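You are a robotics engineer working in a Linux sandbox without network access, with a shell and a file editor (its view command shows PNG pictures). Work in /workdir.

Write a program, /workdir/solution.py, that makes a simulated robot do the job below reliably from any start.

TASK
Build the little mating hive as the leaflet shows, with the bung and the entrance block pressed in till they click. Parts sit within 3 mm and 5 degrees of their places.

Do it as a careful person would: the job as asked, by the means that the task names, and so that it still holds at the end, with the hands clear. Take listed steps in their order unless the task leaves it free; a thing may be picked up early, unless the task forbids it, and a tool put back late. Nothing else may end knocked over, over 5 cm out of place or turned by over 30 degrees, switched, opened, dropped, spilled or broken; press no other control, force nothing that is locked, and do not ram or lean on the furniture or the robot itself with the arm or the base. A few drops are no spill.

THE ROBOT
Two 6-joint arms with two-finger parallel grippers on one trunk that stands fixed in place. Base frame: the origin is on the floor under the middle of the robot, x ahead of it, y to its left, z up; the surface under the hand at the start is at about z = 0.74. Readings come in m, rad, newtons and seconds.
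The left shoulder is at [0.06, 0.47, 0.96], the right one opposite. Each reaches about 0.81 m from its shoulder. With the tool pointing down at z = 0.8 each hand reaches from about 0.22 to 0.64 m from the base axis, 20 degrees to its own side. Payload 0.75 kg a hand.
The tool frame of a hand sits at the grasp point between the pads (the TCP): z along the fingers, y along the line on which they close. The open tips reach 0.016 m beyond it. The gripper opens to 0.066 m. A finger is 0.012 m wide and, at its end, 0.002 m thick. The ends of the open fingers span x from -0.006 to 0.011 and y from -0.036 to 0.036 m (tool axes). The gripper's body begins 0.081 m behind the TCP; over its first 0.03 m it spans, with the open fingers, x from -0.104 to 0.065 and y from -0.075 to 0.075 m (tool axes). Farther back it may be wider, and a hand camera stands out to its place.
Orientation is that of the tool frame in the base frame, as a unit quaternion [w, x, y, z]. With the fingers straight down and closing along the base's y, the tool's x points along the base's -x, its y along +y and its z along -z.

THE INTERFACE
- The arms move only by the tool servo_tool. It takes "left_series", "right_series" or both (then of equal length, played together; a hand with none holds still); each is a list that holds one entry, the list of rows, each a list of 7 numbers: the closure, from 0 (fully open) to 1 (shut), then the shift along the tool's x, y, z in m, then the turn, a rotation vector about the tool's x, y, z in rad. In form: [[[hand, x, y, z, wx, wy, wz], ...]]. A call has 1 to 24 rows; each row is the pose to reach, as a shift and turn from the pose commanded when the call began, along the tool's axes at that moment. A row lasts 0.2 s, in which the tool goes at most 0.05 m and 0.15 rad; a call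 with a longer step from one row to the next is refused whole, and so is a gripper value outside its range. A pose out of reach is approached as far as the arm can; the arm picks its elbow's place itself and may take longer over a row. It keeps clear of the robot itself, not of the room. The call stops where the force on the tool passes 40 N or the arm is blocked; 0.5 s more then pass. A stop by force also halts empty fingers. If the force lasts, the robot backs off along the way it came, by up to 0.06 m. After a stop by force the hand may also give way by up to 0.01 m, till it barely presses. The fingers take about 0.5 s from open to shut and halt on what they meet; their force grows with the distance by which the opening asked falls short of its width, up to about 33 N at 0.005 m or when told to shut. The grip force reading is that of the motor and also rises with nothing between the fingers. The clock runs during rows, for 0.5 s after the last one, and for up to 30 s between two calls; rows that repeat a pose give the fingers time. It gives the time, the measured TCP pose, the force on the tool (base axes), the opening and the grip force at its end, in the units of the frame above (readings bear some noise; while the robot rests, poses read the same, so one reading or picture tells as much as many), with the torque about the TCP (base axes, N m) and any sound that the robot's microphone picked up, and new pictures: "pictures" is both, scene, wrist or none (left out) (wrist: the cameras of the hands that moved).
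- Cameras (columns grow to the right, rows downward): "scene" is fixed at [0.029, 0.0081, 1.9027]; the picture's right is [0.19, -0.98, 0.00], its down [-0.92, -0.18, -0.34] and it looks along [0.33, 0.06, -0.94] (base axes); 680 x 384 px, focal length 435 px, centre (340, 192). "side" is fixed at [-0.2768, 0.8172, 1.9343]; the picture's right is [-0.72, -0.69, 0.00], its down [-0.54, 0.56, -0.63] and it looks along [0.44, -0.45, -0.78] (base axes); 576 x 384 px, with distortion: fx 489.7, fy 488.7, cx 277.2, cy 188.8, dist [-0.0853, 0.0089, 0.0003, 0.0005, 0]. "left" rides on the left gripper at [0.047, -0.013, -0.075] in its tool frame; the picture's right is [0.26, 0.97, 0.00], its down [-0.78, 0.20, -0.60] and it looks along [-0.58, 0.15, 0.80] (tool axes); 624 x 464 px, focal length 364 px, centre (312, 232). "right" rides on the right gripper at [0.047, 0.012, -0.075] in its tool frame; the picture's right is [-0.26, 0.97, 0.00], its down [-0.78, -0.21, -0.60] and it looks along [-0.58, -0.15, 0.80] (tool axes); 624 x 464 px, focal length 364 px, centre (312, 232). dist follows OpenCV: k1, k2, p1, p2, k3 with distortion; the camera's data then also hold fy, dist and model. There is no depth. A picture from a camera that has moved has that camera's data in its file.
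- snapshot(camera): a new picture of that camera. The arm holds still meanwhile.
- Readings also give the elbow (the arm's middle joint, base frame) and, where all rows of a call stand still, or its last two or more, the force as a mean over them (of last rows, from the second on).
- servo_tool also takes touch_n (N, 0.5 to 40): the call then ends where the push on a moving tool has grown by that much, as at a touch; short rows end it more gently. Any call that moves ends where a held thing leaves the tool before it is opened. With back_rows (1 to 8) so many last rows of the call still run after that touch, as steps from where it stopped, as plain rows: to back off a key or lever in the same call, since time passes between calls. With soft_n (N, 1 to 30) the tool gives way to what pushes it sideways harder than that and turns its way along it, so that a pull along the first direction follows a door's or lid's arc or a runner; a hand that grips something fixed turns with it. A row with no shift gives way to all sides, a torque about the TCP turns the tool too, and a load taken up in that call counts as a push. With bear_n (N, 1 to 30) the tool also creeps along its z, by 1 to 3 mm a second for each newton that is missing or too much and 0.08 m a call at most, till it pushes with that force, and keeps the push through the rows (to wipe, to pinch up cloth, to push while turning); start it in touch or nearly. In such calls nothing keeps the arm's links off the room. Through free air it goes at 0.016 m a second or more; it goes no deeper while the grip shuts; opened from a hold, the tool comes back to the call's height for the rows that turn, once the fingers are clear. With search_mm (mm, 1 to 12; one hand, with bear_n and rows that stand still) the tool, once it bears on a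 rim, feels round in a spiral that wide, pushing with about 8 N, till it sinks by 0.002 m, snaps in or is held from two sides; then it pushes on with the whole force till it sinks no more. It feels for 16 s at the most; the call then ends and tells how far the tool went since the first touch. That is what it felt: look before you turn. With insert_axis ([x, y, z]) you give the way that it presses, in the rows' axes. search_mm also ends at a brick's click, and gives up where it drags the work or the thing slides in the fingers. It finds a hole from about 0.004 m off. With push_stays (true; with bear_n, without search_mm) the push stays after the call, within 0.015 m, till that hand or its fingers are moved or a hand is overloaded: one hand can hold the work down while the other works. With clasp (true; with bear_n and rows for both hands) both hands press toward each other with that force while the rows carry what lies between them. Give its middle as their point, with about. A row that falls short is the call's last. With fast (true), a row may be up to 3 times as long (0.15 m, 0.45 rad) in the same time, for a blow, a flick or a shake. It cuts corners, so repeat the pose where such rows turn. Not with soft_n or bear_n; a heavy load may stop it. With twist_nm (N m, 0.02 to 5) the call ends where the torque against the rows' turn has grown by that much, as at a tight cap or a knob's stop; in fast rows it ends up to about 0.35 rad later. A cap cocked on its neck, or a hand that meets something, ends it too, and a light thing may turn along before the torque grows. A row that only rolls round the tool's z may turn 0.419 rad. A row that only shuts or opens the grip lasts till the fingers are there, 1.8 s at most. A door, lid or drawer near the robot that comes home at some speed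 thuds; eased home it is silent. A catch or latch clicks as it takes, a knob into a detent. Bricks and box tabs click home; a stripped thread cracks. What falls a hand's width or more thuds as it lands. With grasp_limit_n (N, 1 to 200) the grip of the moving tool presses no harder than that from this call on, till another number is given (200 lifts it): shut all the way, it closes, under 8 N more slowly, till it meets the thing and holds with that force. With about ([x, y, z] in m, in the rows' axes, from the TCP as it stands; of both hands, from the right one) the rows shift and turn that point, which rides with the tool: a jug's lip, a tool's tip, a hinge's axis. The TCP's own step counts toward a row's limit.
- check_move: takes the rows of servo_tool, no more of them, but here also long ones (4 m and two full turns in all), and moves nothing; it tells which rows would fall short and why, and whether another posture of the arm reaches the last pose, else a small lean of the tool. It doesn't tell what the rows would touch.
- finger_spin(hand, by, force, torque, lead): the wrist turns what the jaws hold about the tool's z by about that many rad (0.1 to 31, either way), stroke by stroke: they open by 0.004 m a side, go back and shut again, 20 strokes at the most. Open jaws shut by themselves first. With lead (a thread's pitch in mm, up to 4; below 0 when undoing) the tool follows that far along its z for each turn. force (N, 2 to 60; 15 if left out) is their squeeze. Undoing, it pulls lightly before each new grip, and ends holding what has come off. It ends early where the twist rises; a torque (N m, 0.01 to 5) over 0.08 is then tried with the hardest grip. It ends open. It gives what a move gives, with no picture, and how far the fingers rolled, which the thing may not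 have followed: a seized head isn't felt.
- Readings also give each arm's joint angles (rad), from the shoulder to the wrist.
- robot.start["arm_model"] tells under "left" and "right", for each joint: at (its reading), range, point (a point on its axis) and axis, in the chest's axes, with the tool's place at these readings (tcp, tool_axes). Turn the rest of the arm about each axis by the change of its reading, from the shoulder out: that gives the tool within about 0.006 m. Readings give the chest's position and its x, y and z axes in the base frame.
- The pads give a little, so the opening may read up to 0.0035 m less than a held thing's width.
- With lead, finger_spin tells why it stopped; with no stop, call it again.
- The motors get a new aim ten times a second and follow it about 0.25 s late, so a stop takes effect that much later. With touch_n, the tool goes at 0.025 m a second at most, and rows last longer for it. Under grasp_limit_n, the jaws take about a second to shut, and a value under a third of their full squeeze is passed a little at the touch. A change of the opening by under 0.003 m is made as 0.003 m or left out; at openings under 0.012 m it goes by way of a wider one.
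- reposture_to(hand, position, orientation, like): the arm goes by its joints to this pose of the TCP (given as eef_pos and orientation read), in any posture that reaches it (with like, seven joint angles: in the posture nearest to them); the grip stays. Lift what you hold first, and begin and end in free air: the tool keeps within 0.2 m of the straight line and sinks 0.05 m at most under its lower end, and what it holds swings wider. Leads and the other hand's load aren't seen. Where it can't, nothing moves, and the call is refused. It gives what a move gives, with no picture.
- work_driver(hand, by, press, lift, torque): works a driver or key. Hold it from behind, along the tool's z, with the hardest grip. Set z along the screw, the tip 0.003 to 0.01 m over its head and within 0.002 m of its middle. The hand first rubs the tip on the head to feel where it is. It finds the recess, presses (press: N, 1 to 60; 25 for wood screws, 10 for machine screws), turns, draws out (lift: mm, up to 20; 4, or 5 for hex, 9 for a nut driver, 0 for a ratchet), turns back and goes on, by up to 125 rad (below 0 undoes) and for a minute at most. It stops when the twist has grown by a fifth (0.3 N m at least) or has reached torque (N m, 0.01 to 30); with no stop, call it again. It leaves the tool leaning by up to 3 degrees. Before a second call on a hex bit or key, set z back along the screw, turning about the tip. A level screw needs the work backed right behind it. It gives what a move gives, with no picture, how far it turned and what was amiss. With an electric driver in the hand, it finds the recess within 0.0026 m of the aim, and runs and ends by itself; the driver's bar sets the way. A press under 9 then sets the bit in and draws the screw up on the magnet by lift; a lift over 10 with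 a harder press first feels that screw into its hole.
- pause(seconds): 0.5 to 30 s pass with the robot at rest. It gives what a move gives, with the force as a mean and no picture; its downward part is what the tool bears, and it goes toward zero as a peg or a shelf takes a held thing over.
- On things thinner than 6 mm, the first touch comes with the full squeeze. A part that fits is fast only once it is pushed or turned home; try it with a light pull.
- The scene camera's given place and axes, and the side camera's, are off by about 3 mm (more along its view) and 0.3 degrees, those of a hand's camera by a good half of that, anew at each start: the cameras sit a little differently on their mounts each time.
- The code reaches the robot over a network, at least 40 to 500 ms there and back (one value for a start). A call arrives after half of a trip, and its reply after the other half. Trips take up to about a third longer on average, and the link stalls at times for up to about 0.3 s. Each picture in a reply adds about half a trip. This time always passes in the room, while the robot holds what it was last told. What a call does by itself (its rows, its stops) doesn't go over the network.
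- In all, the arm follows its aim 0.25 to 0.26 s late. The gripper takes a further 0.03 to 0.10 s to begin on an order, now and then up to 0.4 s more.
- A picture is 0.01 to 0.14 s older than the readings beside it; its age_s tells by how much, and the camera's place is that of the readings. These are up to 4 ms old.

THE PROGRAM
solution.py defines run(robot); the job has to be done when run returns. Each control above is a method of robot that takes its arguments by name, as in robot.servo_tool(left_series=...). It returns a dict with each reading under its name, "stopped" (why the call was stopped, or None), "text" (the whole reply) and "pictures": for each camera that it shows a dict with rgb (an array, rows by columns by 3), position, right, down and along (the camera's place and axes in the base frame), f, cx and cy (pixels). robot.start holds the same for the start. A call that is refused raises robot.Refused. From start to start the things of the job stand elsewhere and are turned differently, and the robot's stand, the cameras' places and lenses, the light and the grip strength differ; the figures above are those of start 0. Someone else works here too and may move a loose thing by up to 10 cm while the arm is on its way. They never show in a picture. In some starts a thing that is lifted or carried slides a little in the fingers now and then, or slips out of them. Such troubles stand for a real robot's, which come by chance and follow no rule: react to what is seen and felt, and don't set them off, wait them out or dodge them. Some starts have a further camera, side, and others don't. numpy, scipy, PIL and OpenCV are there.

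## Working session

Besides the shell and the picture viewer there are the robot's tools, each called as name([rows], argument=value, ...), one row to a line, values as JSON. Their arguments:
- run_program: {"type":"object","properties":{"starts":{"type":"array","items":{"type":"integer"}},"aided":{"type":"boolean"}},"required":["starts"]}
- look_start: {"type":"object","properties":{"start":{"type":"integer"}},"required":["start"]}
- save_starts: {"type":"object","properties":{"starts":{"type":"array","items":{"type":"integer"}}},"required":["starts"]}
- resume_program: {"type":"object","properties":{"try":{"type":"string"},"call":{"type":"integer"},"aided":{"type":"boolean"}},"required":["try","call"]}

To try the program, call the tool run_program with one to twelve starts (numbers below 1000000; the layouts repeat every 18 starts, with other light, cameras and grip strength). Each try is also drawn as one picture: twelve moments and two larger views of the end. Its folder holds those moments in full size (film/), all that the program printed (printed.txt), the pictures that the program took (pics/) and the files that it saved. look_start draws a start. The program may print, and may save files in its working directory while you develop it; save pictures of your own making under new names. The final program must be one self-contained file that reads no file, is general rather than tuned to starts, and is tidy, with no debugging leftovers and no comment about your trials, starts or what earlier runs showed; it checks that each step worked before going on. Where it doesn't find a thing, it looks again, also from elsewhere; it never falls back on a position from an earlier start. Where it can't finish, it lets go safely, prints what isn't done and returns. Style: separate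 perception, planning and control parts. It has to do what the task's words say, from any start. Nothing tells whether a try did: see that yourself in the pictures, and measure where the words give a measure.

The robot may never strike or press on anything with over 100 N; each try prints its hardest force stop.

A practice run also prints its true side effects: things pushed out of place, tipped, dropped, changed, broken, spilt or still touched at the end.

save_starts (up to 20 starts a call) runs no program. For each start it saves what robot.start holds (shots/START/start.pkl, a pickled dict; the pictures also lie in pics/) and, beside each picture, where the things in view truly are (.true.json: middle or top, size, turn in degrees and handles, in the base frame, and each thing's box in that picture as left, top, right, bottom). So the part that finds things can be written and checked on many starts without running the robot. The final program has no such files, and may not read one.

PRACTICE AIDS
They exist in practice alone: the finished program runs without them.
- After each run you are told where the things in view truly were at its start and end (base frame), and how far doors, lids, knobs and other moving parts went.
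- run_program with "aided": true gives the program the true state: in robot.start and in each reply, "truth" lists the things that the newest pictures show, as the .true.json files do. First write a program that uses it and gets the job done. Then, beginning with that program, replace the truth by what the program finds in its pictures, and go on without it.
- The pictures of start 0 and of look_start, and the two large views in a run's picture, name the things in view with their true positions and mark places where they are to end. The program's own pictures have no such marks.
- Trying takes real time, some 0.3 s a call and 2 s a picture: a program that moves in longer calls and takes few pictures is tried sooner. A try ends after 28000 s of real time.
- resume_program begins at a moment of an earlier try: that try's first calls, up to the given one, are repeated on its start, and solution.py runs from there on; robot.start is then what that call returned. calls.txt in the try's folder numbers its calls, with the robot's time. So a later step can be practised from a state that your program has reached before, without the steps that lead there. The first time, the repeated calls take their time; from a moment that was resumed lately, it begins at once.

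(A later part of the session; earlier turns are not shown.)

```bash
cd /workdir && cat dev/src/35_survey.py dev/src/40_planning.py dev/src/50_control.py
```

```text
# Each material's red, green and blue as a multiple of the table's.
COLOURS = {'pine': (1.18, 1.21, 1.17), 'beech': (1.41, 1.47, 1.5), 'yellow': (1.27, 1.38, 0.89),
           'red': (0.99, 0.68, 0.77), 'green': (0.34, 0.67, 0.53), 'blue': (0.79, 1.14, 1.51),
           'white': (1.44, 1.74, 2.08), 'brown': (0.69, 0.66, 0.76), 'shade': (0.77, 0.77, 0.8),
           'grey': (1.09, 1.16, 1.24)}


def tones(rgb):
    """Brightness, redness and yellowness on a log scale."""
    axes = np.array([(1 / 3, 1 / 3, 1 / 3), (3, -3, 0), (0, 3, -3)], 'f4')
    return np.log(np.minimum(rgb, 255, dtype='f4') + 10) @ axes.T


class Template:
    """What shows of a thing and its riders from above: spots of colour and level edges."""

    def __init__(self, world, thing):
        group = [(thing.shape, np.eye(4))]
        group += [(rider.shape, world.relative(rider, thing)) for rider in world.riders(thing)]

        def shows(points, covers):
            clear, eye = np.ones(len(points), bool), np.array([0, 0, 50.0])
            for shape, at in covers:
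                clear &= ~crosses_boxes(eye, apply(inverse(at), points) - eye, shape.solids + [5e-4, -5e-4])
            return clear

        spots = np.concatenate([apply(at, shape.spots) for shape, at in group])
        materials = np.concatenate([shape.materials for shape, _ in group])
        keep = shows(spots, group[1:]) & np.isin(materials, list(COLOURS))
        self.spots, self.materials = spots[keep], materials[keep]
        kinds, index, counts = np.unique(self.materials, return_inverse=True, return_counts=True)
        self.weights = 1 / counts[index] / len(kinds)

        ends = np.concatenate([apply(at, shape.pieces) for shape, at in group])
        middles, along = ends.mean(1), ends[:, 1] - ends[:, 0]
        on_top = np.abs(middles[:, 2:] - self.spots[:, 2]).min(1) < 0.003
        lengths = np.cumsum(np.hypot(*along.T[:2]) * on_top * shows(middles, group))
        chosen = np.searchsorted(lengths, (np.arange(96) + 0.5) / 96 * lengths[-1])
        self.edges, self.headings = middles[chosen], np.arctan2(*along[chosen].T[1::-1])
        self.radius = np.hypot(*self.edges.T[:2]).max()


class Survey:
    """A picture laid out over the table's plan, to find things wherever they lie."""

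    CELL, BORDER = 0.003, 56
    ZONE = np.array([(0.2, 0.74), (-0.46, 0.68)])

    def __init__(self, picture, camera):
        self.picture, self.camera = picture, camera
        self.xs, self.ys = (np.arange(low / self.CELL - self.BORDER, high / self.CELL + self.BORDER) * self.CELL
                            for low, high in self.ZONE)
        self.inner = (slice(self.BORDER, -self.BORDER),) * 2
        self.image = picture.rgb.astype('f4')
        coarser = self.CELL * picture.focal / (camera[2, 3] - TABLE)
        if coarser > 1.5:
            self.image = cv2.GaussianBlur(self.image, (0, 0), 0.4 * coarser)
        self.maps = {}
        colours, seen = self._layer(0.0)
        middle = (slice(self.BORDER + 40, -self.BORDER - 10), slice(self.BORDER + 30, -self.BORDER - 20))
        self.table = np.median(colours[middle][seen[middle]] if seen[middle].any() else colours[0], axis=0)

    def _layer(self, height):
        grid = np.stack(np.broadcast_arrays(self.xs[:, None], self.ys, TABLE + height), -1)
        pixels = self.picture.project(self.camera, grid)[0].astype('f4')
        seen = ((pixels > 1) & (pixels < self.picture.size - 2)).all(-1)
        return cv2.remap(self.image, np.clip(pixels, -9, 9999), None, cv2.INTER_LINEAR), seen

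    def _map(self, height, material=None):
        """How like a material each cell is; with none, its edge's doubled heading as a complex number."""
        key = round(height / 0.004), material
        if key not in self.maps:
            colours, seen = self._layer(0.004 * key[0])
            colours = tones(colours)
            if material:
                colour = tones((self.table + 10) * COLOURS[material] - 10)
                spread = 0.3 * ((colour - tones(self.table)) ** 2).sum() + 0.02
                values = np.exp(-((colours - colour) ** 2).sum(-1) / spread)
            else:
                gx, gy = (cv2.Sobel(colours, -1, *order, scale=1 / 4) for order in ((0, 1), (1, 0)))
                values = ((gy - 1j * gx) ** 2).sum(-1) / ((gx ** 2 + gy ** 2).sum(-1) + 0.025)
            self.maps[key] = values * seen
        return self.maps[key]

    def table_edges(self, near, left):
        """The table's front x and left y, looking outward from those that it is known to reach."""
        colours, seen = self._layer(0.0)
        unlike = np.linalg.norm(tones(colours) - tones(self.table), axis=2) + ~seen
        i, j = np.searchsorted(self.xs, near), np.searchsorted(self.ys, left)
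        edges = []
        for lines in (unlike[i::-1, self.BORDER + 20:j], unlike[i:i + 70, j:].T):
            off = np.percentile(lines, 35, axis=1) > 0.24
            edges.append(self.CELL * max(np.argmax(np.r_[off[:-2] & off[1:-1] & off[2:], True]) - 2, 0))
        return near - edges[0], left + edges[1]

    def find(self, template, allowed):
        """The best score and pose for a template, its origin where `allowed(points)` says it may be."""
        rows, columns = len(self.xs) - 2 * self.BORDER, len(self.ys) - 2 * self.BORDER
        places = np.stack(np.broadcast_arrays(self.xs[:, None], self.ys, TABLE), -1)[self.inner]
        barred = np.where(allowed(places), 0, -9).astype('f4')
        spots = [self._map(z, m) * np.float32(0.5 * w)
                 for z, m, w in zip(template.spots[:, 2], template.materials, template.weights)]
        edges = [self._map(z) for z in template.edges[:, 2]]
        best = (-np.inf, None)
        for yaw in np.linspace(-np.pi, np.pi, int(max(1200 * template.radius, 48)), endpoint=False):
            cells = [np.round(apply(turn(2, yaw), points)[:, :2] / self.CELL).astype(int) + self.BORDER
                     for points in (template.spots, template.edges)]
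            score = barred.copy()
            for values, (i, j) in zip(spots, cells[0]):
                score += values[i:i + rows, j:j + columns]
            a, b = np.nonzero(score > max(0.6 * score.max(), best[0] - 0.5))
            score = score[a, b]
            for values, (i, j), heading in zip(edges, cells[1], template.headings):
                score += 0.5 / len(edges) * (values[a + i, b + j] * np.exp(-2j * (heading + yaw))).real
            if len(score) and score.max() > best[0]:
                best = score.max(), on_table(*places[a, b][score.argmax(), :2], yaw)
        return best


# ============================================================ planning

class Trouble(Exception):
    """A step didn't go as planned; it may be tried again."""


PARKED = np.array([-0.9, -0.6, 2.2, 0.0, 1.5, 0.0])
READY = np.array([0.1, -0.75, 2.1, 0.0, 1.6, 0.0])
ROBOT_BOXES = np.array([[(-0.5, 0.194), (-0.7, 0.7), (0.795, 0.835)],
                        [(-0.2, 0.07), (-0.07, 0.07), (0.0, 2.0)]])


def box_distance(points, boxes):
    """The distance from each point to the nearest box, below zero inside one."""
    beyond = np.abs(points[..., None, :] - boxes.mean(2)) - np.diff(boxes)[..., 0] / 2
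    outside = np.sqrt((np.maximum(beyond, 0) ** 2).sum(-1))
    return (outside + np.minimum(beyond.max(-1), 0)).min(-1)


class Room:
    """What one arm has to keep clear of."""

    FAR = 0.05

    def __init__(self, world, hand, skip=(), opening=None, held=None, other_arm=True):
        self.kin = hand.kin
        riders = world.riders(hand)
        if held is None:
            held = [(thing, world.relative(thing, hand)) for thing in riders]
        self.points = np.concatenate([skin(gripper_boxes(hand.opening if opening is None else opening))]
                                     + [apply(at, thing.shape.skin) for thing, at in held])
        self.obstacles = [(np.eye(4), ROBOT_BOXES)] + [(np.eye(4), box[None]) for box in world.keep_out]
        for thing in world.known():
            if thing not in riders and thing not in skip:
                self.add(thing, world.pose(thing))
        if other_arm:
            other = world.other(hand)
            self.add_arm(other, world.joints(other), other.opening)

    def add(self, thing, at):
        self.obstacles.append((inverse(at), thing.shape.bulk))

    def add_arm(self, hand, q, opening):
        frames = hand.kin.frames(q)
        link = np.array([[(-0.045, 0.045), (-0.05, 0.05), (-0.03, 0.33)]])
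        self.obstacles += [(inverse(frames[1]), link + [[(0, 0.05), (0, 0), (0, 0)]]),
                           (inverse(frames[3]), link), (inverse(frames[6]), gripper_boxes(opening))]

    def clearance(self, q):
        """The gap to the nearest obstacle for each posture, FAR at the most."""
        frames = self.kin.frames(np.atleast_2d(q))
        forearm = apply(frames[3], [(0, 0, z) for z in np.linspace(0, 0.3, 7)])
        points = np.concatenate([apply(frames[6], self.points), forearm], 1)
        girth = np.r_[np.zeros(len(self.points)), np.full(7, 0.05)]
        gaps = np.minimum(points[..., 2] - TABLE - girth, self.FAR)
        cloud = np.array(list(itertools.product(*zip(points.min((0, 1)), points.max((0, 1))))))
        for back, boxes in self.obstacles:
            low, high, corners = boxes[..., 0].min(0), boxes[..., 1].max(0), apply(back, cloud)
            if (corners.min(0) > high + 2 * self.FAR).any() or (corners.max(0) < low - 2 * self.FAR).any():
                continue
            local = apply(back, points)
            reach = (self.FAR + girth)[:, None]
            i, j = np.nonzero(((local > low - reach) & (local < high + reach)).all(-1))
            gaps[i, j] = np.minimum(gaps[i, j], box_distance(local[i, j], boxes) - girth[j])
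        return gaps.min(1)

    def tool_clearance(self, tools):
        """The gap for each tool pose; none at all where the arm doesn't reach."""
        q = self.kin.inverse(tools)
        gaps, reached = np.full(q.shape[:-1], -1.0), ~np.isnan(q[..., 0])
        if reached.any():
            gaps[reached] = self.clearance(q[reached])
        return gaps

    def route(self, start, goal, random):
        """A clear way between two postures, as a list of postures."""
        ends = self.clearance([start, goal])
        raised = [np.clip(q + np.array([0, -1, 0.4, 0, 0.6, 0]) * back, self.kin.LOW, self.kin.HIGH)
                  for q in (start, goal) for back in (0.2, 0.45, 0.8)]
        lifted = [self.kin.inverse(shift(z=z) @ self.kin.forward(q))
                  for q in (start, goal) for z in (0.04, 0.1)]
        nodes = [start, goal] + raised + [q for q in lifted if not np.isnan(q[0])]
        for margin in (0.03, 0.02, 0.012):
            way = self._search(np.array(nodes), ends, margin)
            if way:
                return way
            share = random.uniform(-0.1, 1.1, (12, 6))
            nodes += list(np.clip(raised[1] + share * (raised[4] - raised[1]) + random.normal(0, 0.25, (12, 6)),
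                                  self.kin.LOW + 0.2, self.kin.HIGH - 0.05))
        raise Trouble('no clear way for the arm')

    def _search(self, nodes, ends, margin):
        """A* over straight joint moves. Close to its ends a way may be as tight as they are."""
        nodes = nodes[np.r_[True, True, self.clearance(nodes[2:]) > min(margin, ends.min())]]
        lengths = np.linalg.norm((nodes[:, None] - nodes) * JOINT_REACH, axis=2) + 0.03
        queue, done = [(0.0, 0.0, [0])], set()
        while queue:
            _, cost, way = heapq.heappop(queue)
            last = way[-1]
            if last in done:
                continue
            if len(way) > 1:
                q = np.linspace(nodes[way[-2]], nodes[last], int(lengths[way[-2], last] / 0.02) + 3)
                away = np.linalg.norm((q[:, None] - nodes[:2]) * JOINT_REACH, axis=2)
                needed = np.minimum(margin, (ends - 0.003 + 0.15 * away).min(1))
                if any((self.clearance(q[k::3]) < needed[k::3]).any() for k in range(3)):
                    continue
            if last == 1:
                return list(nodes[way[1:]])
            done.add(last)
            for k in set(range(len(nodes))) - done:
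                total = cost + lengths[last, k]
                heapq.heappush(queue, (total + lengths[k, 1], total, way + [k]))
        return None


JOINT_REACH = np.array([0.5, 0.5, 0.4, 0.25, 0.25, 0.12])


def strain(q):
    """How awkward a posture is: a stretched elbow, a straight wrist, a joint near its end."""
    cost = (6 * np.maximum(1.25 - q[..., 2], 0) ** 2 + 40 * np.maximum(0.8 - q[..., 2], 0) ** 2
            + 30 * np.maximum(0.45 - q[..., 4], 0) ** 2 + 30 * np.maximum(q[..., 4] - 1.9, 0) ** 2
            + 30 * np.maximum(q[..., 2] - 2.7, 0) ** 2 + 30 * np.maximum(np.abs(q[..., 5]) - 2.6, 0) ** 2
            + np.maximum(np.abs(q[..., 3]) - 1.3, 0) ** 2)
    return np.where(np.isnan(cost), np.inf, cost)


# ============================================================ control

class Stopped(Trouble):
    """The robot ended a move early."""


class Arm:
    """Drives one arm along joint paths and makes up for the play in its joints.

    A joint comes to rest short of its aim by `bias + play * direction`; both
    are learnt from the readings after each free move.
    """

    PLAY = np.array([0.002, 0.02, 0.009, 0.004, 0.004, 0.004])
    STIFFNESS = np.array([155, 260, 230, 80, 80, 20])

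    def __init__(self, rig, hand):
        self.rig, self.world, self.hand, self.kin = rig, rig.world, hand, hand.kin
        self.closure = 0.0
        self.aim = self.kin.inverse(pose(DOWN[:3, :3], self.kin.forward(hand.q)[:3, 3]))
        if not np.abs(self.aim - hand.q).max() < 0.1:
            self.aim = hand.q.copy()
        self.side = np.zeros(6)
        self.lag = np.c_[np.zeros(6), self.PLAY]
        self.lag_doubt = np.array([np.diag([0.008, 0.25 * play]) ** 2 for play in self.PLAY])

    @property
    def q(self):
        return self.world.joints(self.hand)

    @property
    def pose(self):
        return self.world.pose(self.hand)

    def solve(self, poses):
        q = self.kin.inverse(poses)
        if np.isnan(q).any():
            raise Trouble(f'out of the {self.hand.name} arm\'s reach')
        return q

    def aims(self, postures, step):
        """The joint aims, one for each row, that take the arm through true postures."""
        corners = np.vstack([self.q, postures])
        tools = self.kin.forward(corners)
        moves = [difference(b, a) for a, b in zip(tools[:-1], tools[1:])]
        rows = np.maximum([max(np.linalg.norm(m[:3]) / step, np.linalg.norm(m[3:]) / 0.12) for m in moves],
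                          np.abs(np.diff(corners, axis=0) * [0.5, 0.5, 0.4, 0.4, 0.25, 0.2]).max(1) / step)
        marks = np.r_[0, np.cumsum(rows)]
        times = np.linspace(0, marks[-1], int(marks[-1]) + 2)
        path = np.stack([np.interp(times, marks, joint) for joint in corners.T], 1)
        aims, turned = [], path[0]
        for q in path[1:]:
            moving = np.abs(q - turned) > 0.0006
            self.side = np.where(moving, np.sign(q - turned), self.side)
            turned = np.where(moving, q, turned)
            aims.append(q - self.world.correction(self.hand) + self.lag[:, 0] + self.lag[:, 1] * self.side)
        return aims

    def learn(self, before):
        """Updates bias and play from where the joints have come to rest."""
        moved = self.hand.q - before
        for j, (lag, doubt) in enumerate(zip(self.lag, self.lag_doubt)):
            doubt[0, 0] += 0.0008 ** 2 + 0.006 ** 2 * min(np.abs(moved).max(), 1)
            sense = np.array([1, self.side[j]])
            gain = doubt @ sense / (sense @ doubt @ sense + 0.0015 ** 2)
            lag += gain * (self.aim[j] - self.hand.q[j] - sense @ lag)
            doubt -= np.outer(gain, sense @ doubt)
            lag[1] = np.clip(lag[1], 0.3 * self.PLAY[j], 1.8 * self.PLAY[j])

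    def follow(self, postures, step=0.03, free=True, rest=0):
        before = self.hand.q
        aims = self.aims(postures, step)
        self.rig.play({self: aims + aims[-1:] * rest})
        if free:
            self.learn(before)

    def straight(self, goal, step=0.015, free=True):
        self.follow(self.solve(line(self.pose, goal)), step, free)

    def travel(self, goal):
        """Goes to a posture by a clear way."""
        self.follow(Room(self.world, self.hand).route(self.q, goal, self.world.random), rest=2)

    def error(self, goal, point=np.eye(4)):
        """How far a frame that rides with the tool is from where the tool's goal puts it."""
        return difference(goal @ point, self.pose @ point)

    def settle(self, goal, within=0.001, point=np.eye(4), tries=5):
        """Corrects the pose till the readings agree with the goal."""
        for _ in range(tries):
            error = self.error(goal, point)
            if max(np.linalg.norm(error * [1, 1, 0.5, 0, 0, 0]), 0.08 * np.linalg.norm(error[3:])) < within:
                return
            self.follow(self.solve(goal[None]), 0.01)

    def lift(self, way, least=0.0, step=0.015):
        """Moves straight by a vector, or as far along it as the arm goes with ease."""
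        q = self.kin.inverse(line(self.pose, shift(*way) @ self.pose, 0.005))
        count = np.argmin(np.r_[strain(q) < max(strain(self.q), 1) + 1.5, False])
        if count < len(q) * least / np.linalg.norm(way):
            raise Trouble(f'the {self.hand.name} hand cannot draw back')
        if count:
            self.follow(q[:count], step)

    def pushing(self, goal, force, point):
        """The aim that has a point on the tool push with a force while the tool is held at its goal."""
        q = self.solve(goal)
        give = force @ self.kin.jacobian(q, (goal @ point)[:3, 3])[:3] / self.STIFFNESS
        bias, play = self.lag.T
        return q - self.world.correction(self.hand) + bias + give + 0.5 * np.clip(give, -play, play)

    def prepare(self, opening):
        """Sets the fingers' opening for the next move."""
        self.closure = float(np.clip(1 - opening / FULL_OPENING, 0, 1))

    def grip(self, opening, **options):
        self.prepare(opening)
        self.rig.play({self: [self.aim] * 2}, **options)


class Rig:
    """The robot: sends rows, keeps the world's readings up to date, takes pictures."""

    def __init__(self, robot, world):
        self.robot, self.world, self.heard = robot, world, ''
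        self.read(robot.start)
        self.arms = {name: Arm(self, hand) for name, hand in world.hands.items()}
        for name in HANDS:
            self.picture(name, robot.start['pictures'].get(name))

    def read(self, reply):
        """Joint angles are read coarsely, so the finer reading of the TCP refines them."""
        weights = np.repeat([1 / 0.0001, 1 / 0.0006], 3)
        for name, hand in self.world.hands.items():
            q = np.delete(reply[name + '_joint angles'], 2)
            axes = Rotation.from_quat(np.roll(reply[name + '_orientation'], -1)).as_matrix()
            gap = difference(pose(axes, reply[name + '_eef_pos']), hand.kin.forward(q))
            system = np.r_[hand.kin.jacobian(q) * weights[:, None], np.eye(6) / 0.0005]
            hand.q = q + np.linalg.lstsq(system, np.r_[gap * weights, np.zeros(6)], rcond=None)[0]
            hand.opening = reply[name + '_width']
        self.heard += str(reply.get('heard', ''))

    def play(self, aims, **options):
        """Sends joint aims for one or both arms as rows of tool poses."""
        length = max(map(len, aims.values()))
        joints = np.stack([[arm.aim] + rows + rows[-1:] * (length - len(rows)) for arm, rows in aims.items()], 1)
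        path = []
        for a, b in zip(joints[:-1], joints[1:]):
            moves = np.array([difference(arm.kin.forward(v), arm.kin.forward(u)) for arm, u, v in zip(aims, a, b)])
            parts = (np.linalg.norm(moves.reshape(-1, 2, 3), axis=2) / [0.045, 0.13]).max()
            path += list(np.linspace(a, b, int(parts) + 2)[1:])
        for rows in np.array_split(path, len(path) // 23 + 1):
            series = {}
            for k, arm in enumerate(aims):
                steps = inverse(arm.kin.forward(arm.aim)) @ arm.kin.forward(rows[:, k])
                series[arm.hand.name + '_series'] = [[[arm.closure] + to_vector(s).tolist() for s in steps]]
            reply = self.robot.servo_tool(**series, **options)
            self.read(reply)
            for k, arm in enumerate(aims):
                arm.aim = arm.hand.q.copy() if reply['stopped'] else rows[-1, k]
                arm.lag_doubt[:, 0, 0] += 0.01 ** 2 * bool(reply['stopped'])
            if reply['stopped']:
                raise Stopped(reply['stopped'])

    def relax(self, arms):
        """Takes the push off some arms: aims them at where they are."""
        for arm in arms:
            arm.side = np.zeros(6)
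        self.play({arm: [arm.hand.q + arm.lag[:, 0]] for arm in arms})

    def picture(self, camera, data=None):
        if data is None:
            data = self.robot.snapshot(camera=camera)['pictures'][camera]
        hand = self.world.hands.get(camera)
        picture = Picture(data, hand)
        if hand:
            if hand.camera is None:
                hand.camera = inverse(hand.kin.forward(hand.q)) @ picture.given
            self.world.age(hand)
        return picture
```

```bash
cd /workdir && cat dev/src/45_plans.py
```

```text
# Where the fingers grip and where they end, in the tool frame.
PAD, TIP = mm(3, 0, 12), mm(3, 0, 16)


def tightness(gap, least, ample):
    """The cost of a narrow gap."""
    return np.where(gap < least, np.inf, np.maximum(ample - gap, 0) / (ample - least))


class Grips:
    """The ways to hold a kind of part: tool poses in its frame, and what each one costs.

    pads: (x, y, z, cost) of the point between the fingertips, in millimetres.
    headings: turns of the closing line from the part's y; leans: turns about that line.
    """

    def __init__(self, kind, width, pads, headings, leans, best_lean=0):
        self.width, self.tools, self.costs = width / 1000, [], []
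        self.opening = self.width + (0.03 if kind == 'floor' else 0.014)
        body = skin(gripper_boxes(self.opening)[np.r_[3:6, 9:17]])
        for (*pad, cost), heading, lean, flip in itertools.product(pads, headings, leans, (0, np.pi)):
            tool = (mm(*pad) @ turn(2, np.radians(heading)) @ turn(1, np.radians(lean))
                    @ turn(2, flip) @ DOWN @ inverse(PAD))
            if box_distance(apply(tool, body), SHAPES[kind].bulk).min() > 0.003:
                self.tools.append(tool)
                self.costs.append(cost + 0.25 * ((lean - best_lean) / 30) ** 2)
        self.tools, self.costs = np.array(self.tools), np.array(self.costs)

    def pair_costs(self):
        """What it costs to have two grips at once, by the gap between the hands."""
        boxes, pads = gripper_boxes(self.opening), self.tools @ PAD
        points, gaps = skin(boxes[np.r_[1:6, 12:17]], 0.03), np.zeros((len(pads), len(pads)))
        for tool, pad, row in zip(self.tools, pads, gaps):
            apart = (np.linalg.norm((pads - pad)[:, :3, 3], axis=1) > 0.02) & (pads[:, :3, 2] @ pad[:3, 2] < 0.7)
            apart &= ((pads - pad)[:, :3, 3] * (pads - pad)[:, :3, 2]).sum(1) < 0
            row[apart] = box_distance(apply(inverse(tool) @ self.tools[apart], points), boxes).min(1, initial=1)
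        return tightness(np.minimum(gaps, gaps.T), 0.007, 0.016)


BAR_PADS = [(0, y, -9, abs(y) / 30) for y in (-43, -12, 0, 12, 43)]
GRIPS = {kind: Grips(kind, *rest) for kind, *rest in [
    ('floor', 26, [(107 * i, 60 * j, 122, 0) for i, j in CORNERS], (0, 90), range(-40, 41, 10)),
    ('back wall', 17, [(4, -4, 77, 0)], (0,), range(-30, 31, 10)),
    ('front wall', 17, [(4, 4, 77, 0)], (0,), range(-30, 31, 10)),
    ('end wall', 9, [(0, 0, 80, 0)], (0,), range(-24, 25, 8)),
    ('block', 48, [(0, -9, 9, 0)], (90,), range(-40, 41, 8)),
    ('feeder', 6, [(0, 0, 84, 0)], (0,), range(-16, 17, 8)),
    ('excluder', 12, BAR_PADS, (90,), range(-55, 56, 11)),
    ('frame', 16, BAR_PADS, (90,), range(-55, 56, 11)),
    ('crown', 17, [(0, 0, 15, 0)], (0,), range(-30, 31, 10)),
    ('bung', 31.5, [(0, 0, 13.5, 0)], range(0, 180, 30), range(-20, 21, 10)),
    ('roof', 19, [(x, 0, 37, abs(x) / 25) for x in range(-45, 46, 15)], (0,), range(-40, 41, 10)),
]}

# The heights over its place at which a part can catch on a rim, and how many of its turns look alike.
GATES = {'back wall': [0.124], 'front wall': [0.124], 'end wall': [0.124], 'block': [0.0], 'feeder': [0.1, 0.0],
         'excluder': [0.099, 0.016], 'frame': [0.092, 0.016], 'crown': [0.024], 'bung': [0.0075], 'roof': [0.02]}
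ALIKE = {'end wall': 2, 'feeder': 2, 'excluder': 2, 'frame': 2, 'roof': 2, 'bung': 12}


def list_braces():
    """Tool poses, in the floor's frame, that set the shut fingertips against the back wall."""
    height, heading, lean, roll = (a.ravel() for a in np.meshgrid(
        [50, 65, 80], np.radians(range(-40, 41, 10)), np.radians(range(40, 81, 10)), np.arange(4) * np.pi / 2))
    tools = mm(0, 65.3, height) @ turn(2, heading) @ turn(0, -lean) @ turn(2, roll) @ DOWN @ inverse(TIP)
    points = apply(tools, skin(gripper_boxes(0)[np.r_[2:6, 8:17]], 0.012))
    hive = np.r_[SHAPES['floor'].bulk, [[(-0.1, 0.1), (-0.0643, 0.0643), (0, 0.116)]]]
    gaps = np.array([min(box_distance(some, hive).min(), some[:, 2].min() - 0.01) for some in points])
    costs = 0.3 * tightness(gaps, 0.0, 0.004) + (height - 50) / 100
    return tools[np.isfinite(costs)], costs[np.isfinite(costs)]


BRACES, BRACE_COSTS = list_braces()


def places_of(thing):
    """The poses on the floor in which a part is in its place."""
    count = ALIKE.get(thing.kind, 1)
    return PLACES[thing.name] @ turn(2, 2 * np.pi * np.arange(count) / count)


def effort(kin, tools, rise=0.0):
    """The worse of the strains at a tool pose and some way above it."""
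    cost = strain(kin.inverse(tools))
    return np.maximum(cost, strain(kin.inverse(shift(z=rise) @ tools))) if rise else cost


@functools.cache
def crowding_costs(name):
    """What each grip on a part costs at its place, among the parts that go in before it."""
    step = list(PLACES).index(name)
    grips = GRIPS[LEAFLET[step][1]]
    points = apply(PLACES[name] @ grips.tools, skin(gripper_boxes(grips.width + 0.006), 0.012))
    gaps = [box_distance(apply(inverse(place), points), SHAPES[kind].bulk).min(1)
            for _, kind, place in [(None, 'floor', np.eye(4))] + LEAFLET[:step]]
    return grips.costs + 0.5 * tightness(np.min(gaps, axis=0), 0.0005, 0.004)


def fitting_costs(kin, thing, floors):
    """For each pose of the floor and each grip, what it costs to fit a part."""
    tools = places_of(thing)[:, None] @ GRIPS[thing.kind].tools
    cost = effort(kin, floors[..., None, None, :, :] @ tools, GATES[thing.kind][0] + 0.02)
    return cost.min(-2) + crowding_costs(thing.name)


def picking_costs(world, hand, thing, station=None):
    """For each grip, what it costs to lift a part from where it is, and the tool's pose in its frame.

    Where the arm falls short, the tool may be tipped; the part then swings into line as it is lifted.
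    """
    grips, at = GRIPS[thing.kind], world.pose(thing)
    tilts = np.radians([0, -6, 6, -12, 12, -17, 17, -22, 22])
    depth = thing.shape.bounds[2, 1] - (grips.tools[0] @ PAD)[2, 3]
    tools = (shift(z=grips.width / 2 * np.abs(np.sin(tilts))) @ grips.tools[:, None] @ PAD
             @ turn(0, tilts) @ shift(y=-depth / 2 * np.sin(tilts)) @ inverse(PAD))
    cost = effort(hand.kin, at @ tools, 0.03) + (tilts / np.radians(12)) ** 2 + 0.4 * (tilts != 0)
    tools = tools[np.arange(len(tools)), cost.argmin(1)]
    gaps = hand_room(world, hand, thing, station).tool_clearance(at @ tools)
    return cost.min(1) + 0.3 * tightness(gaps, 0.0005, 0.005), tools


def hand_room(world, hand, thing, station=None):
    """The room for an open hand that takes a thing or lets it go, with the hive at its station if given."""
    skip = [thing] + [world['floor']] * (station is not None)
    room = Room(world, hand, skip, GRIPS[thing.kind].opening, held=[], other_arm=False)
    if station is not None:
        room.obstacles.append((inverse(station), SHAPES['floor'].bounds[None]))
    return room


def cheapest(costs, limit=60):
    """The indices of the lowest finite costs, in their order."""
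    order = np.argsort(costs, axis=None)[:limit]
    return [np.unravel_index(k, costs.shape) for k in order if np.isfinite(costs.flat[k])]


def meeting_costs(world, thing, offers):
    """What passing a part on costs for each of the right hand's grips, of the left's, and each pose."""
    left, right = (world.hands[name] for name in HANDS)
    grips = GRIPS[thing.kind]
    x, y, yaw = np.meshgrid([0.3, 0.36, 0.42], [-0.12, -0.04, 0.04], np.radians(np.arange(0, 360, 15)))
    poses = (shift(x, y, 0.92 - thing.shape.bounds[2, 0]) @ turn(2, yaw)).reshape(-1, 4, 4)
    taking = (effort(left.kin, poses @ grips.tools[:, None], 0.04)
              + fitting_costs(left.kin, thing, world.pose(world['floor']))[:, None])
    giving = effort(right.kin, poses @ grips.tools[offers, None], 0.04)
    return giving[:, None] + grips.pair_costs[offers, :, None] + taking, poses


def footprint(boxes, step=0.024):
    """Points spread over the ground that some boxes cover."""
    flat = np.array(boxes)
    flat[:, 2] = 0
    return np.unique(skin(flat, step), axis=0)


class GapMap:
    """The distance over the table to the nearest of some boxes, given as (pose, boxes)."""

    CELL, ORIGIN, SIZE = 0.004, np.array([0.0, -0.6]), (250, 370)

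    def __init__(self, obstacles):
        free = np.ones(self.SIZE, 'u1')
        for at, boxes in obstacles:
            for xs, ys, _ in boxes:
                corners = apply(at, np.c_[xs[[0, 0, 1, 1]], ys[[0, 1, 1, 0]], np.zeros(4)])
                cv2.fillConvexPoly(free, self.cells(corners)[:, ::-1].copy(), 0)
        self.gaps = self.CELL * (cv2.distanceTransform(free, cv2.DIST_L2, 5)
                                 - cv2.distanceTransform(1 - free, cv2.DIST_L2, 5))

    def cells(self, points):
        return np.round((points[..., :2] - self.ORIGIN) / self.CELL).astype('i4')

    def gap(self, poses, points):
        """The least distance of some points, for each pose of their frame."""
        cells = np.clip(self.cells(apply(poses, points)), 0, np.subtract(self.SIZE, 1))
        return self.gaps[cells[..., 0], cells[..., 1]].min(-1)


class Floorplan:
    """The floor's cheapest way over the table to a station where the left arm can fit every part."""

    XS, YS = np.arange(0.32, 0.68, 0.02), np.arange(-0.06, 0.38, 0.02)
    YAWS = np.radians(np.arange(-180, 180, 15))
    BASE = SHAPES['floor'].bulk[:2]
    PORCH = np.array([[(-0.07, 0.07), (-0.205, 0.17), (0, 0)]])

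    def __init__(self, world):
        self.world = world
        self.movable = {'crown': 0.9, 'feeder': 0.3, 'block': 0.3, 'bung': 0.3}
        self.poses = on_table(*np.meshgrid(self.XS, self.YS, self.YAWS, indexing='ij'))
        away = np.linalg.norm(self.poses[..., :2, 3] - world.hands['left'].kin.shoulder[:2], axis=-1)
        near = (away > 0.39) & (away < 0.55)
        self.work = np.full(near.shape, np.inf)
        self.work[near] = np.concatenate([self.work_cost(some) for some in np.array_split(self.poses[near], 24)])

    def work_cost(self, floors):
        world = self.world
        names = ('back wall', 'left wall', 'right wall', 'front wall', 'block', 'feeder')
        cost = sum(fitting_costs(world.hands['left'].kin, world[name], floors).min(-1) for name in names)
        bracing = effort(world.hands['right'].kin, floors[..., None, :, :] @ BRACES) + BRACE_COSTS
        return np.minimum(cost + bracing.min(-1), 50)

    def crowding(self, floors):
        """What passing through a pose costs, and what staying there does."""
        world = self.world
        base, porch = footprint(self.BASE, 0.03), footprint(self.PORCH, 0.036)
        fixed = [(world.pose(thing), thing.shape.bulk) for thing in world.lying()
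                 if thing.name not in ('floor', *self.movable)]
        fixed = GapMap(fixed + [(np.eye(4), np.array([ROBOT_BOXES[0]] + world.keep_out))])
        gap = fixed.gap(floors, base)
        outside = np.maximum(world.front_edge + 0.005 - apply(floors, base)[..., 0].min(-1), 0)
        passing = 0.15 * (np.maximum(0.027 - gap, 0) / 0.015) ** 3 + (outside / 0.04) ** 2
        gap = np.minimum(gap, fixed.gap(floors, porch) + 0.005)
        staying = 0.3 * (np.maximum(0.032 - gap, 0) / 0.015) ** 3 + (outside / 0.025) ** 2
        for name, cost in self.movable.items():
            in_way = GapMap([(world.pose(world[name]), world[name].shape.bulk)]).gap(floors, base) < 0.018
            passing, staying = passing + cost / 6 * in_way, staying + cost * in_way
        return passing, staying

    def plan(self):
        """The poses from here to the station, and how much going there gains over staying."""
        here = self.world.pose(self.world['floor'])
        passing, staying = self.crowding(self.poses)
        value = self.work + staying
        moves = [m for m in itertools.product((-1, 0, 1), repeat=3) if any(m)]
        choice = np.full(value.shape, -1)
        for _ in range(30):
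            ahead = np.pad(np.pad(value + passing, [(1, 1), (1, 1), (0, 0)], constant_values=np.inf),
                           [(0, 0), (0, 0), (1, 1)], 'wrap')
            for number, move in enumerate(moves):
                cost = np.roll(ahead, np.negative(move), (0, 1, 2))[1:-1, 1:-1, 1:-1]
                cost = cost + 0.03 * np.linalg.norm(np.multiply(move, [1, 1, 2]))
                choice[cost < value] = number
                value = np.minimum(value, cost)
        cell = np.array([np.abs(self.XS - here[0, 3]).argmin(), np.abs(self.YS - here[1, 3]).argmin(),
                         np.abs(wrap(self.YAWS - yaw_of(here))).argmin()])
        way = []
        while choice[tuple(cell)] >= 0:
            cell = (cell + moves[choice[tuple(cell)]]) % value.shape
            way.append(self.poses[tuple(cell)])
        way = np.array(way or [self.poses[tuple(cell)]])
        return way, float(self.work_cost(here) + self.crowding(here)[1] - value[tuple(cell)])

    @classmethod
    def swept(cls, way, thing):
        """The ground that a thing has to leave to the floor, and to the hand that fits the block."""
        tall = thing.shape.bounds[2, 1] > 0.05
        return GapMap([(at, cls.BASE) for at in way] + [(way[-1], cls.PORCH)] * int(tall))


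def plan_stroke(world, way):
    """The grip on a post that draws the floor farthest along its way, and the poses it goes through."""
    floor, hand, grips = world['floor'], world.hands['left'], GRIPS['floor']
    here = world.pose(floor)
    turned = np.abs(np.cumsum(wrap(np.diff(yaw_of(np.r_[here[None], way])))))
    poses = np.r_[here[None], way[:max(np.searchsorted(np.maximum.accumulate(turned), 1.15), 1)]]
    tools = poses @ grips.tools[:, None]
    cost = np.maximum.accumulate(effort(hand.kin, tools, 0.04), axis=1)[:, 1:]
    pull = (poses[1:, :2, 3] - here[:2, 3]) @ (tools[:, 0, :2, 3] - here[:2, 3]).T
    cost = cost + grips.costs[:, None] - 0.5 * np.arange(len(poses) - 1) - 30 * pull.T
    room = hand_room(world, hand, floor)
    for k, last in cheapest(cost):
        if room.tool_clearance(tools[k, :last + 2]).min() > 0.012:
            return grips.tools[k], poses[1:last + 2]
    raise Trouble('no post of the floor can be reached')


def plan_parking(world, thing, way):
    """Plans to set a part down off the floor's way, where the left hand can take it as it needs to.

    If the left hand can't reach the part now, the right sets it where it can.
    Returns the hand, the grip's number, the tool's pose in the part's frame, and the part's new pose.
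    """
    grips, left = GRIPS[thing.kind], world.hands['left']
    hand, (picking, tools) = left, picking_costs(world, left, thing)
    if picking.min() > 3:
        other = picking_costs(world, world.other(left), thing)
        if other[0].min() < picking.min():
            hand, (picking, tools) = world.other(left), other
    x, y, yaw = np.meshgrid(np.arange(0.22, 0.62, 0.02), np.arange(-0.2, 0.72, 0.02),
                            np.radians(np.arange(0, 360 / ALIKE.get(thing.kind, 1), 30)))
    poses, points = on_table(x, y, yaw).reshape(-1, 4, 4), footprint(thing.shape.bulk, 0.04)
    gap = GapMap([(world.pose(other), other.shape.bulk)
                  for other in world.lying() if other is not thing]).gap(poses, points)
    cost = 0.4 * tightness(gap, 0.018, 0.05) + np.linalg.norm(poses[:, :2, 3] - world.pose(thing)[:2, 3], axis=1)
    unfit = np.inf if hand is left else 4
    cost += np.minimum(0.5 * tightness(Floorplan.swept(way, thing).gap(poses, points), 0.025, 0.05), unfit)
    xs, ys, _ = apply(poses, points).T
    keep = np.isfinite(cost) & (xs.min(0) > world.front_edge + 0.015) & (ys.max(0) < world.left_edge - 0.02)
    poses, cost = poses[keep], cost[keep]
    fitting = fitting_costs(left.kin, thing, way[-1])
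    later = effort(left.kin, poses[:, None] @ grips.tools, 0.03)
    downs = effort(hand.kin, poses[:, None] @ grips.tools, 0.03) + grips.costs + picking
    spare = unfit + 3 * later.min(1)
    later += fitting - fitting.min()
    now, then = hand_room(world, hand, thing), hand_room(world, left, thing, way[-1])
    order = np.argsort(cost + downs.min(1) + np.minimum(later.min(1), spare))
    for some in np.array_split(order, len(order) // 150 + 1):
        down, up = downs[some].argmin(1), later[some].argmin(1)
        raised = shift(z=0.015) @ poses[some]
        total = later[some, up] + tightness(then.tool_clearance(raised @ grips.tools[up]), 0.01, 0.016)
        total = np.minimum(np.where(total < 2, total, np.inf), spare[some]) + cost[some] + downs[some, down]
        total += tightness(now.tool_clearance(raised @ grips.tools[down]), 0.01, 0.016)
        for k, in cheapest(total, 1):
            return hand, down[k], tools[down[k]], poses[some[k]]
    raise Trouble(f'no free place for the {thing.name}')


def needs_parking(world, thing, way, margin=0.014):
    """Whether a part lies in the floor's way, or where the left hand couldn't take it as it needs to."""
    left = world.hands['left']
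    if Floorplan.swept(way, thing).gap(world.pose(thing), footprint(thing.shape.bulk)) < margin:
        return True
    fitting = fitting_costs(left.kin, thing, way[-1])
    return not (picking_costs(world, left, thing, way[-1])[0] + fitting).min() < fitting.min() + 3


def plan_view(hand, room, target, distance, height, beside=None, avoid=()):
    """A posture from which a hand's camera has a point in view.

    distance and height (the angle over the table) are those wished for; `beside` is a
    posture to keep near, `avoid` are postures that have been tried.
    """
    far, rise, around, roll = (a.ravel() for a in np.meshgrid(
        distance * np.array([1, 1.25, 1.55]), np.radians([28, 38, 50, 62, 76]),
        np.radians(np.arange(0, 360, 15)), np.radians(np.arange(0, 360, 30))))
    cameras = (shift(*target) @ turn(2, around) @ turn(1, np.pi / 2 - rise) @ shift(z=far)
               @ turn(0, np.pi) @ turn(2, roll) @ turn(0, -0.12))
    q = hand.kin.inverse(cameras @ inverse(hand.camera))
    cost = strain(q) + 2 * (far / distance - 1) + 2 * (rise - height) ** 2 + 0.1 * q[:, 3] ** 2
    if beside is not None:
        cost += 1.5 * np.linalg.norm((q - beside) * JOINT_REACH, axis=1)
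    for tried in avoid:
        cost += 3 * (np.linalg.norm(cameras[:, :3, 3] - (hand.kin.forward(tried) @ hand.camera)[:3, 3],
                                    axis=1) < 0.1)
    order = [k for k, in cheapest(np.nan_to_num(cost, nan=np.inf, posinf=np.inf), 400)]
    for some in np.array_split(order, 20):
        clear = some[room.clearance(q[some]) > 0.032] if len(some) else []
        if len(clear):
            return q[clear[0]]
    raise Trouble(f'the {hand.name} camera finds no place to look from')
```

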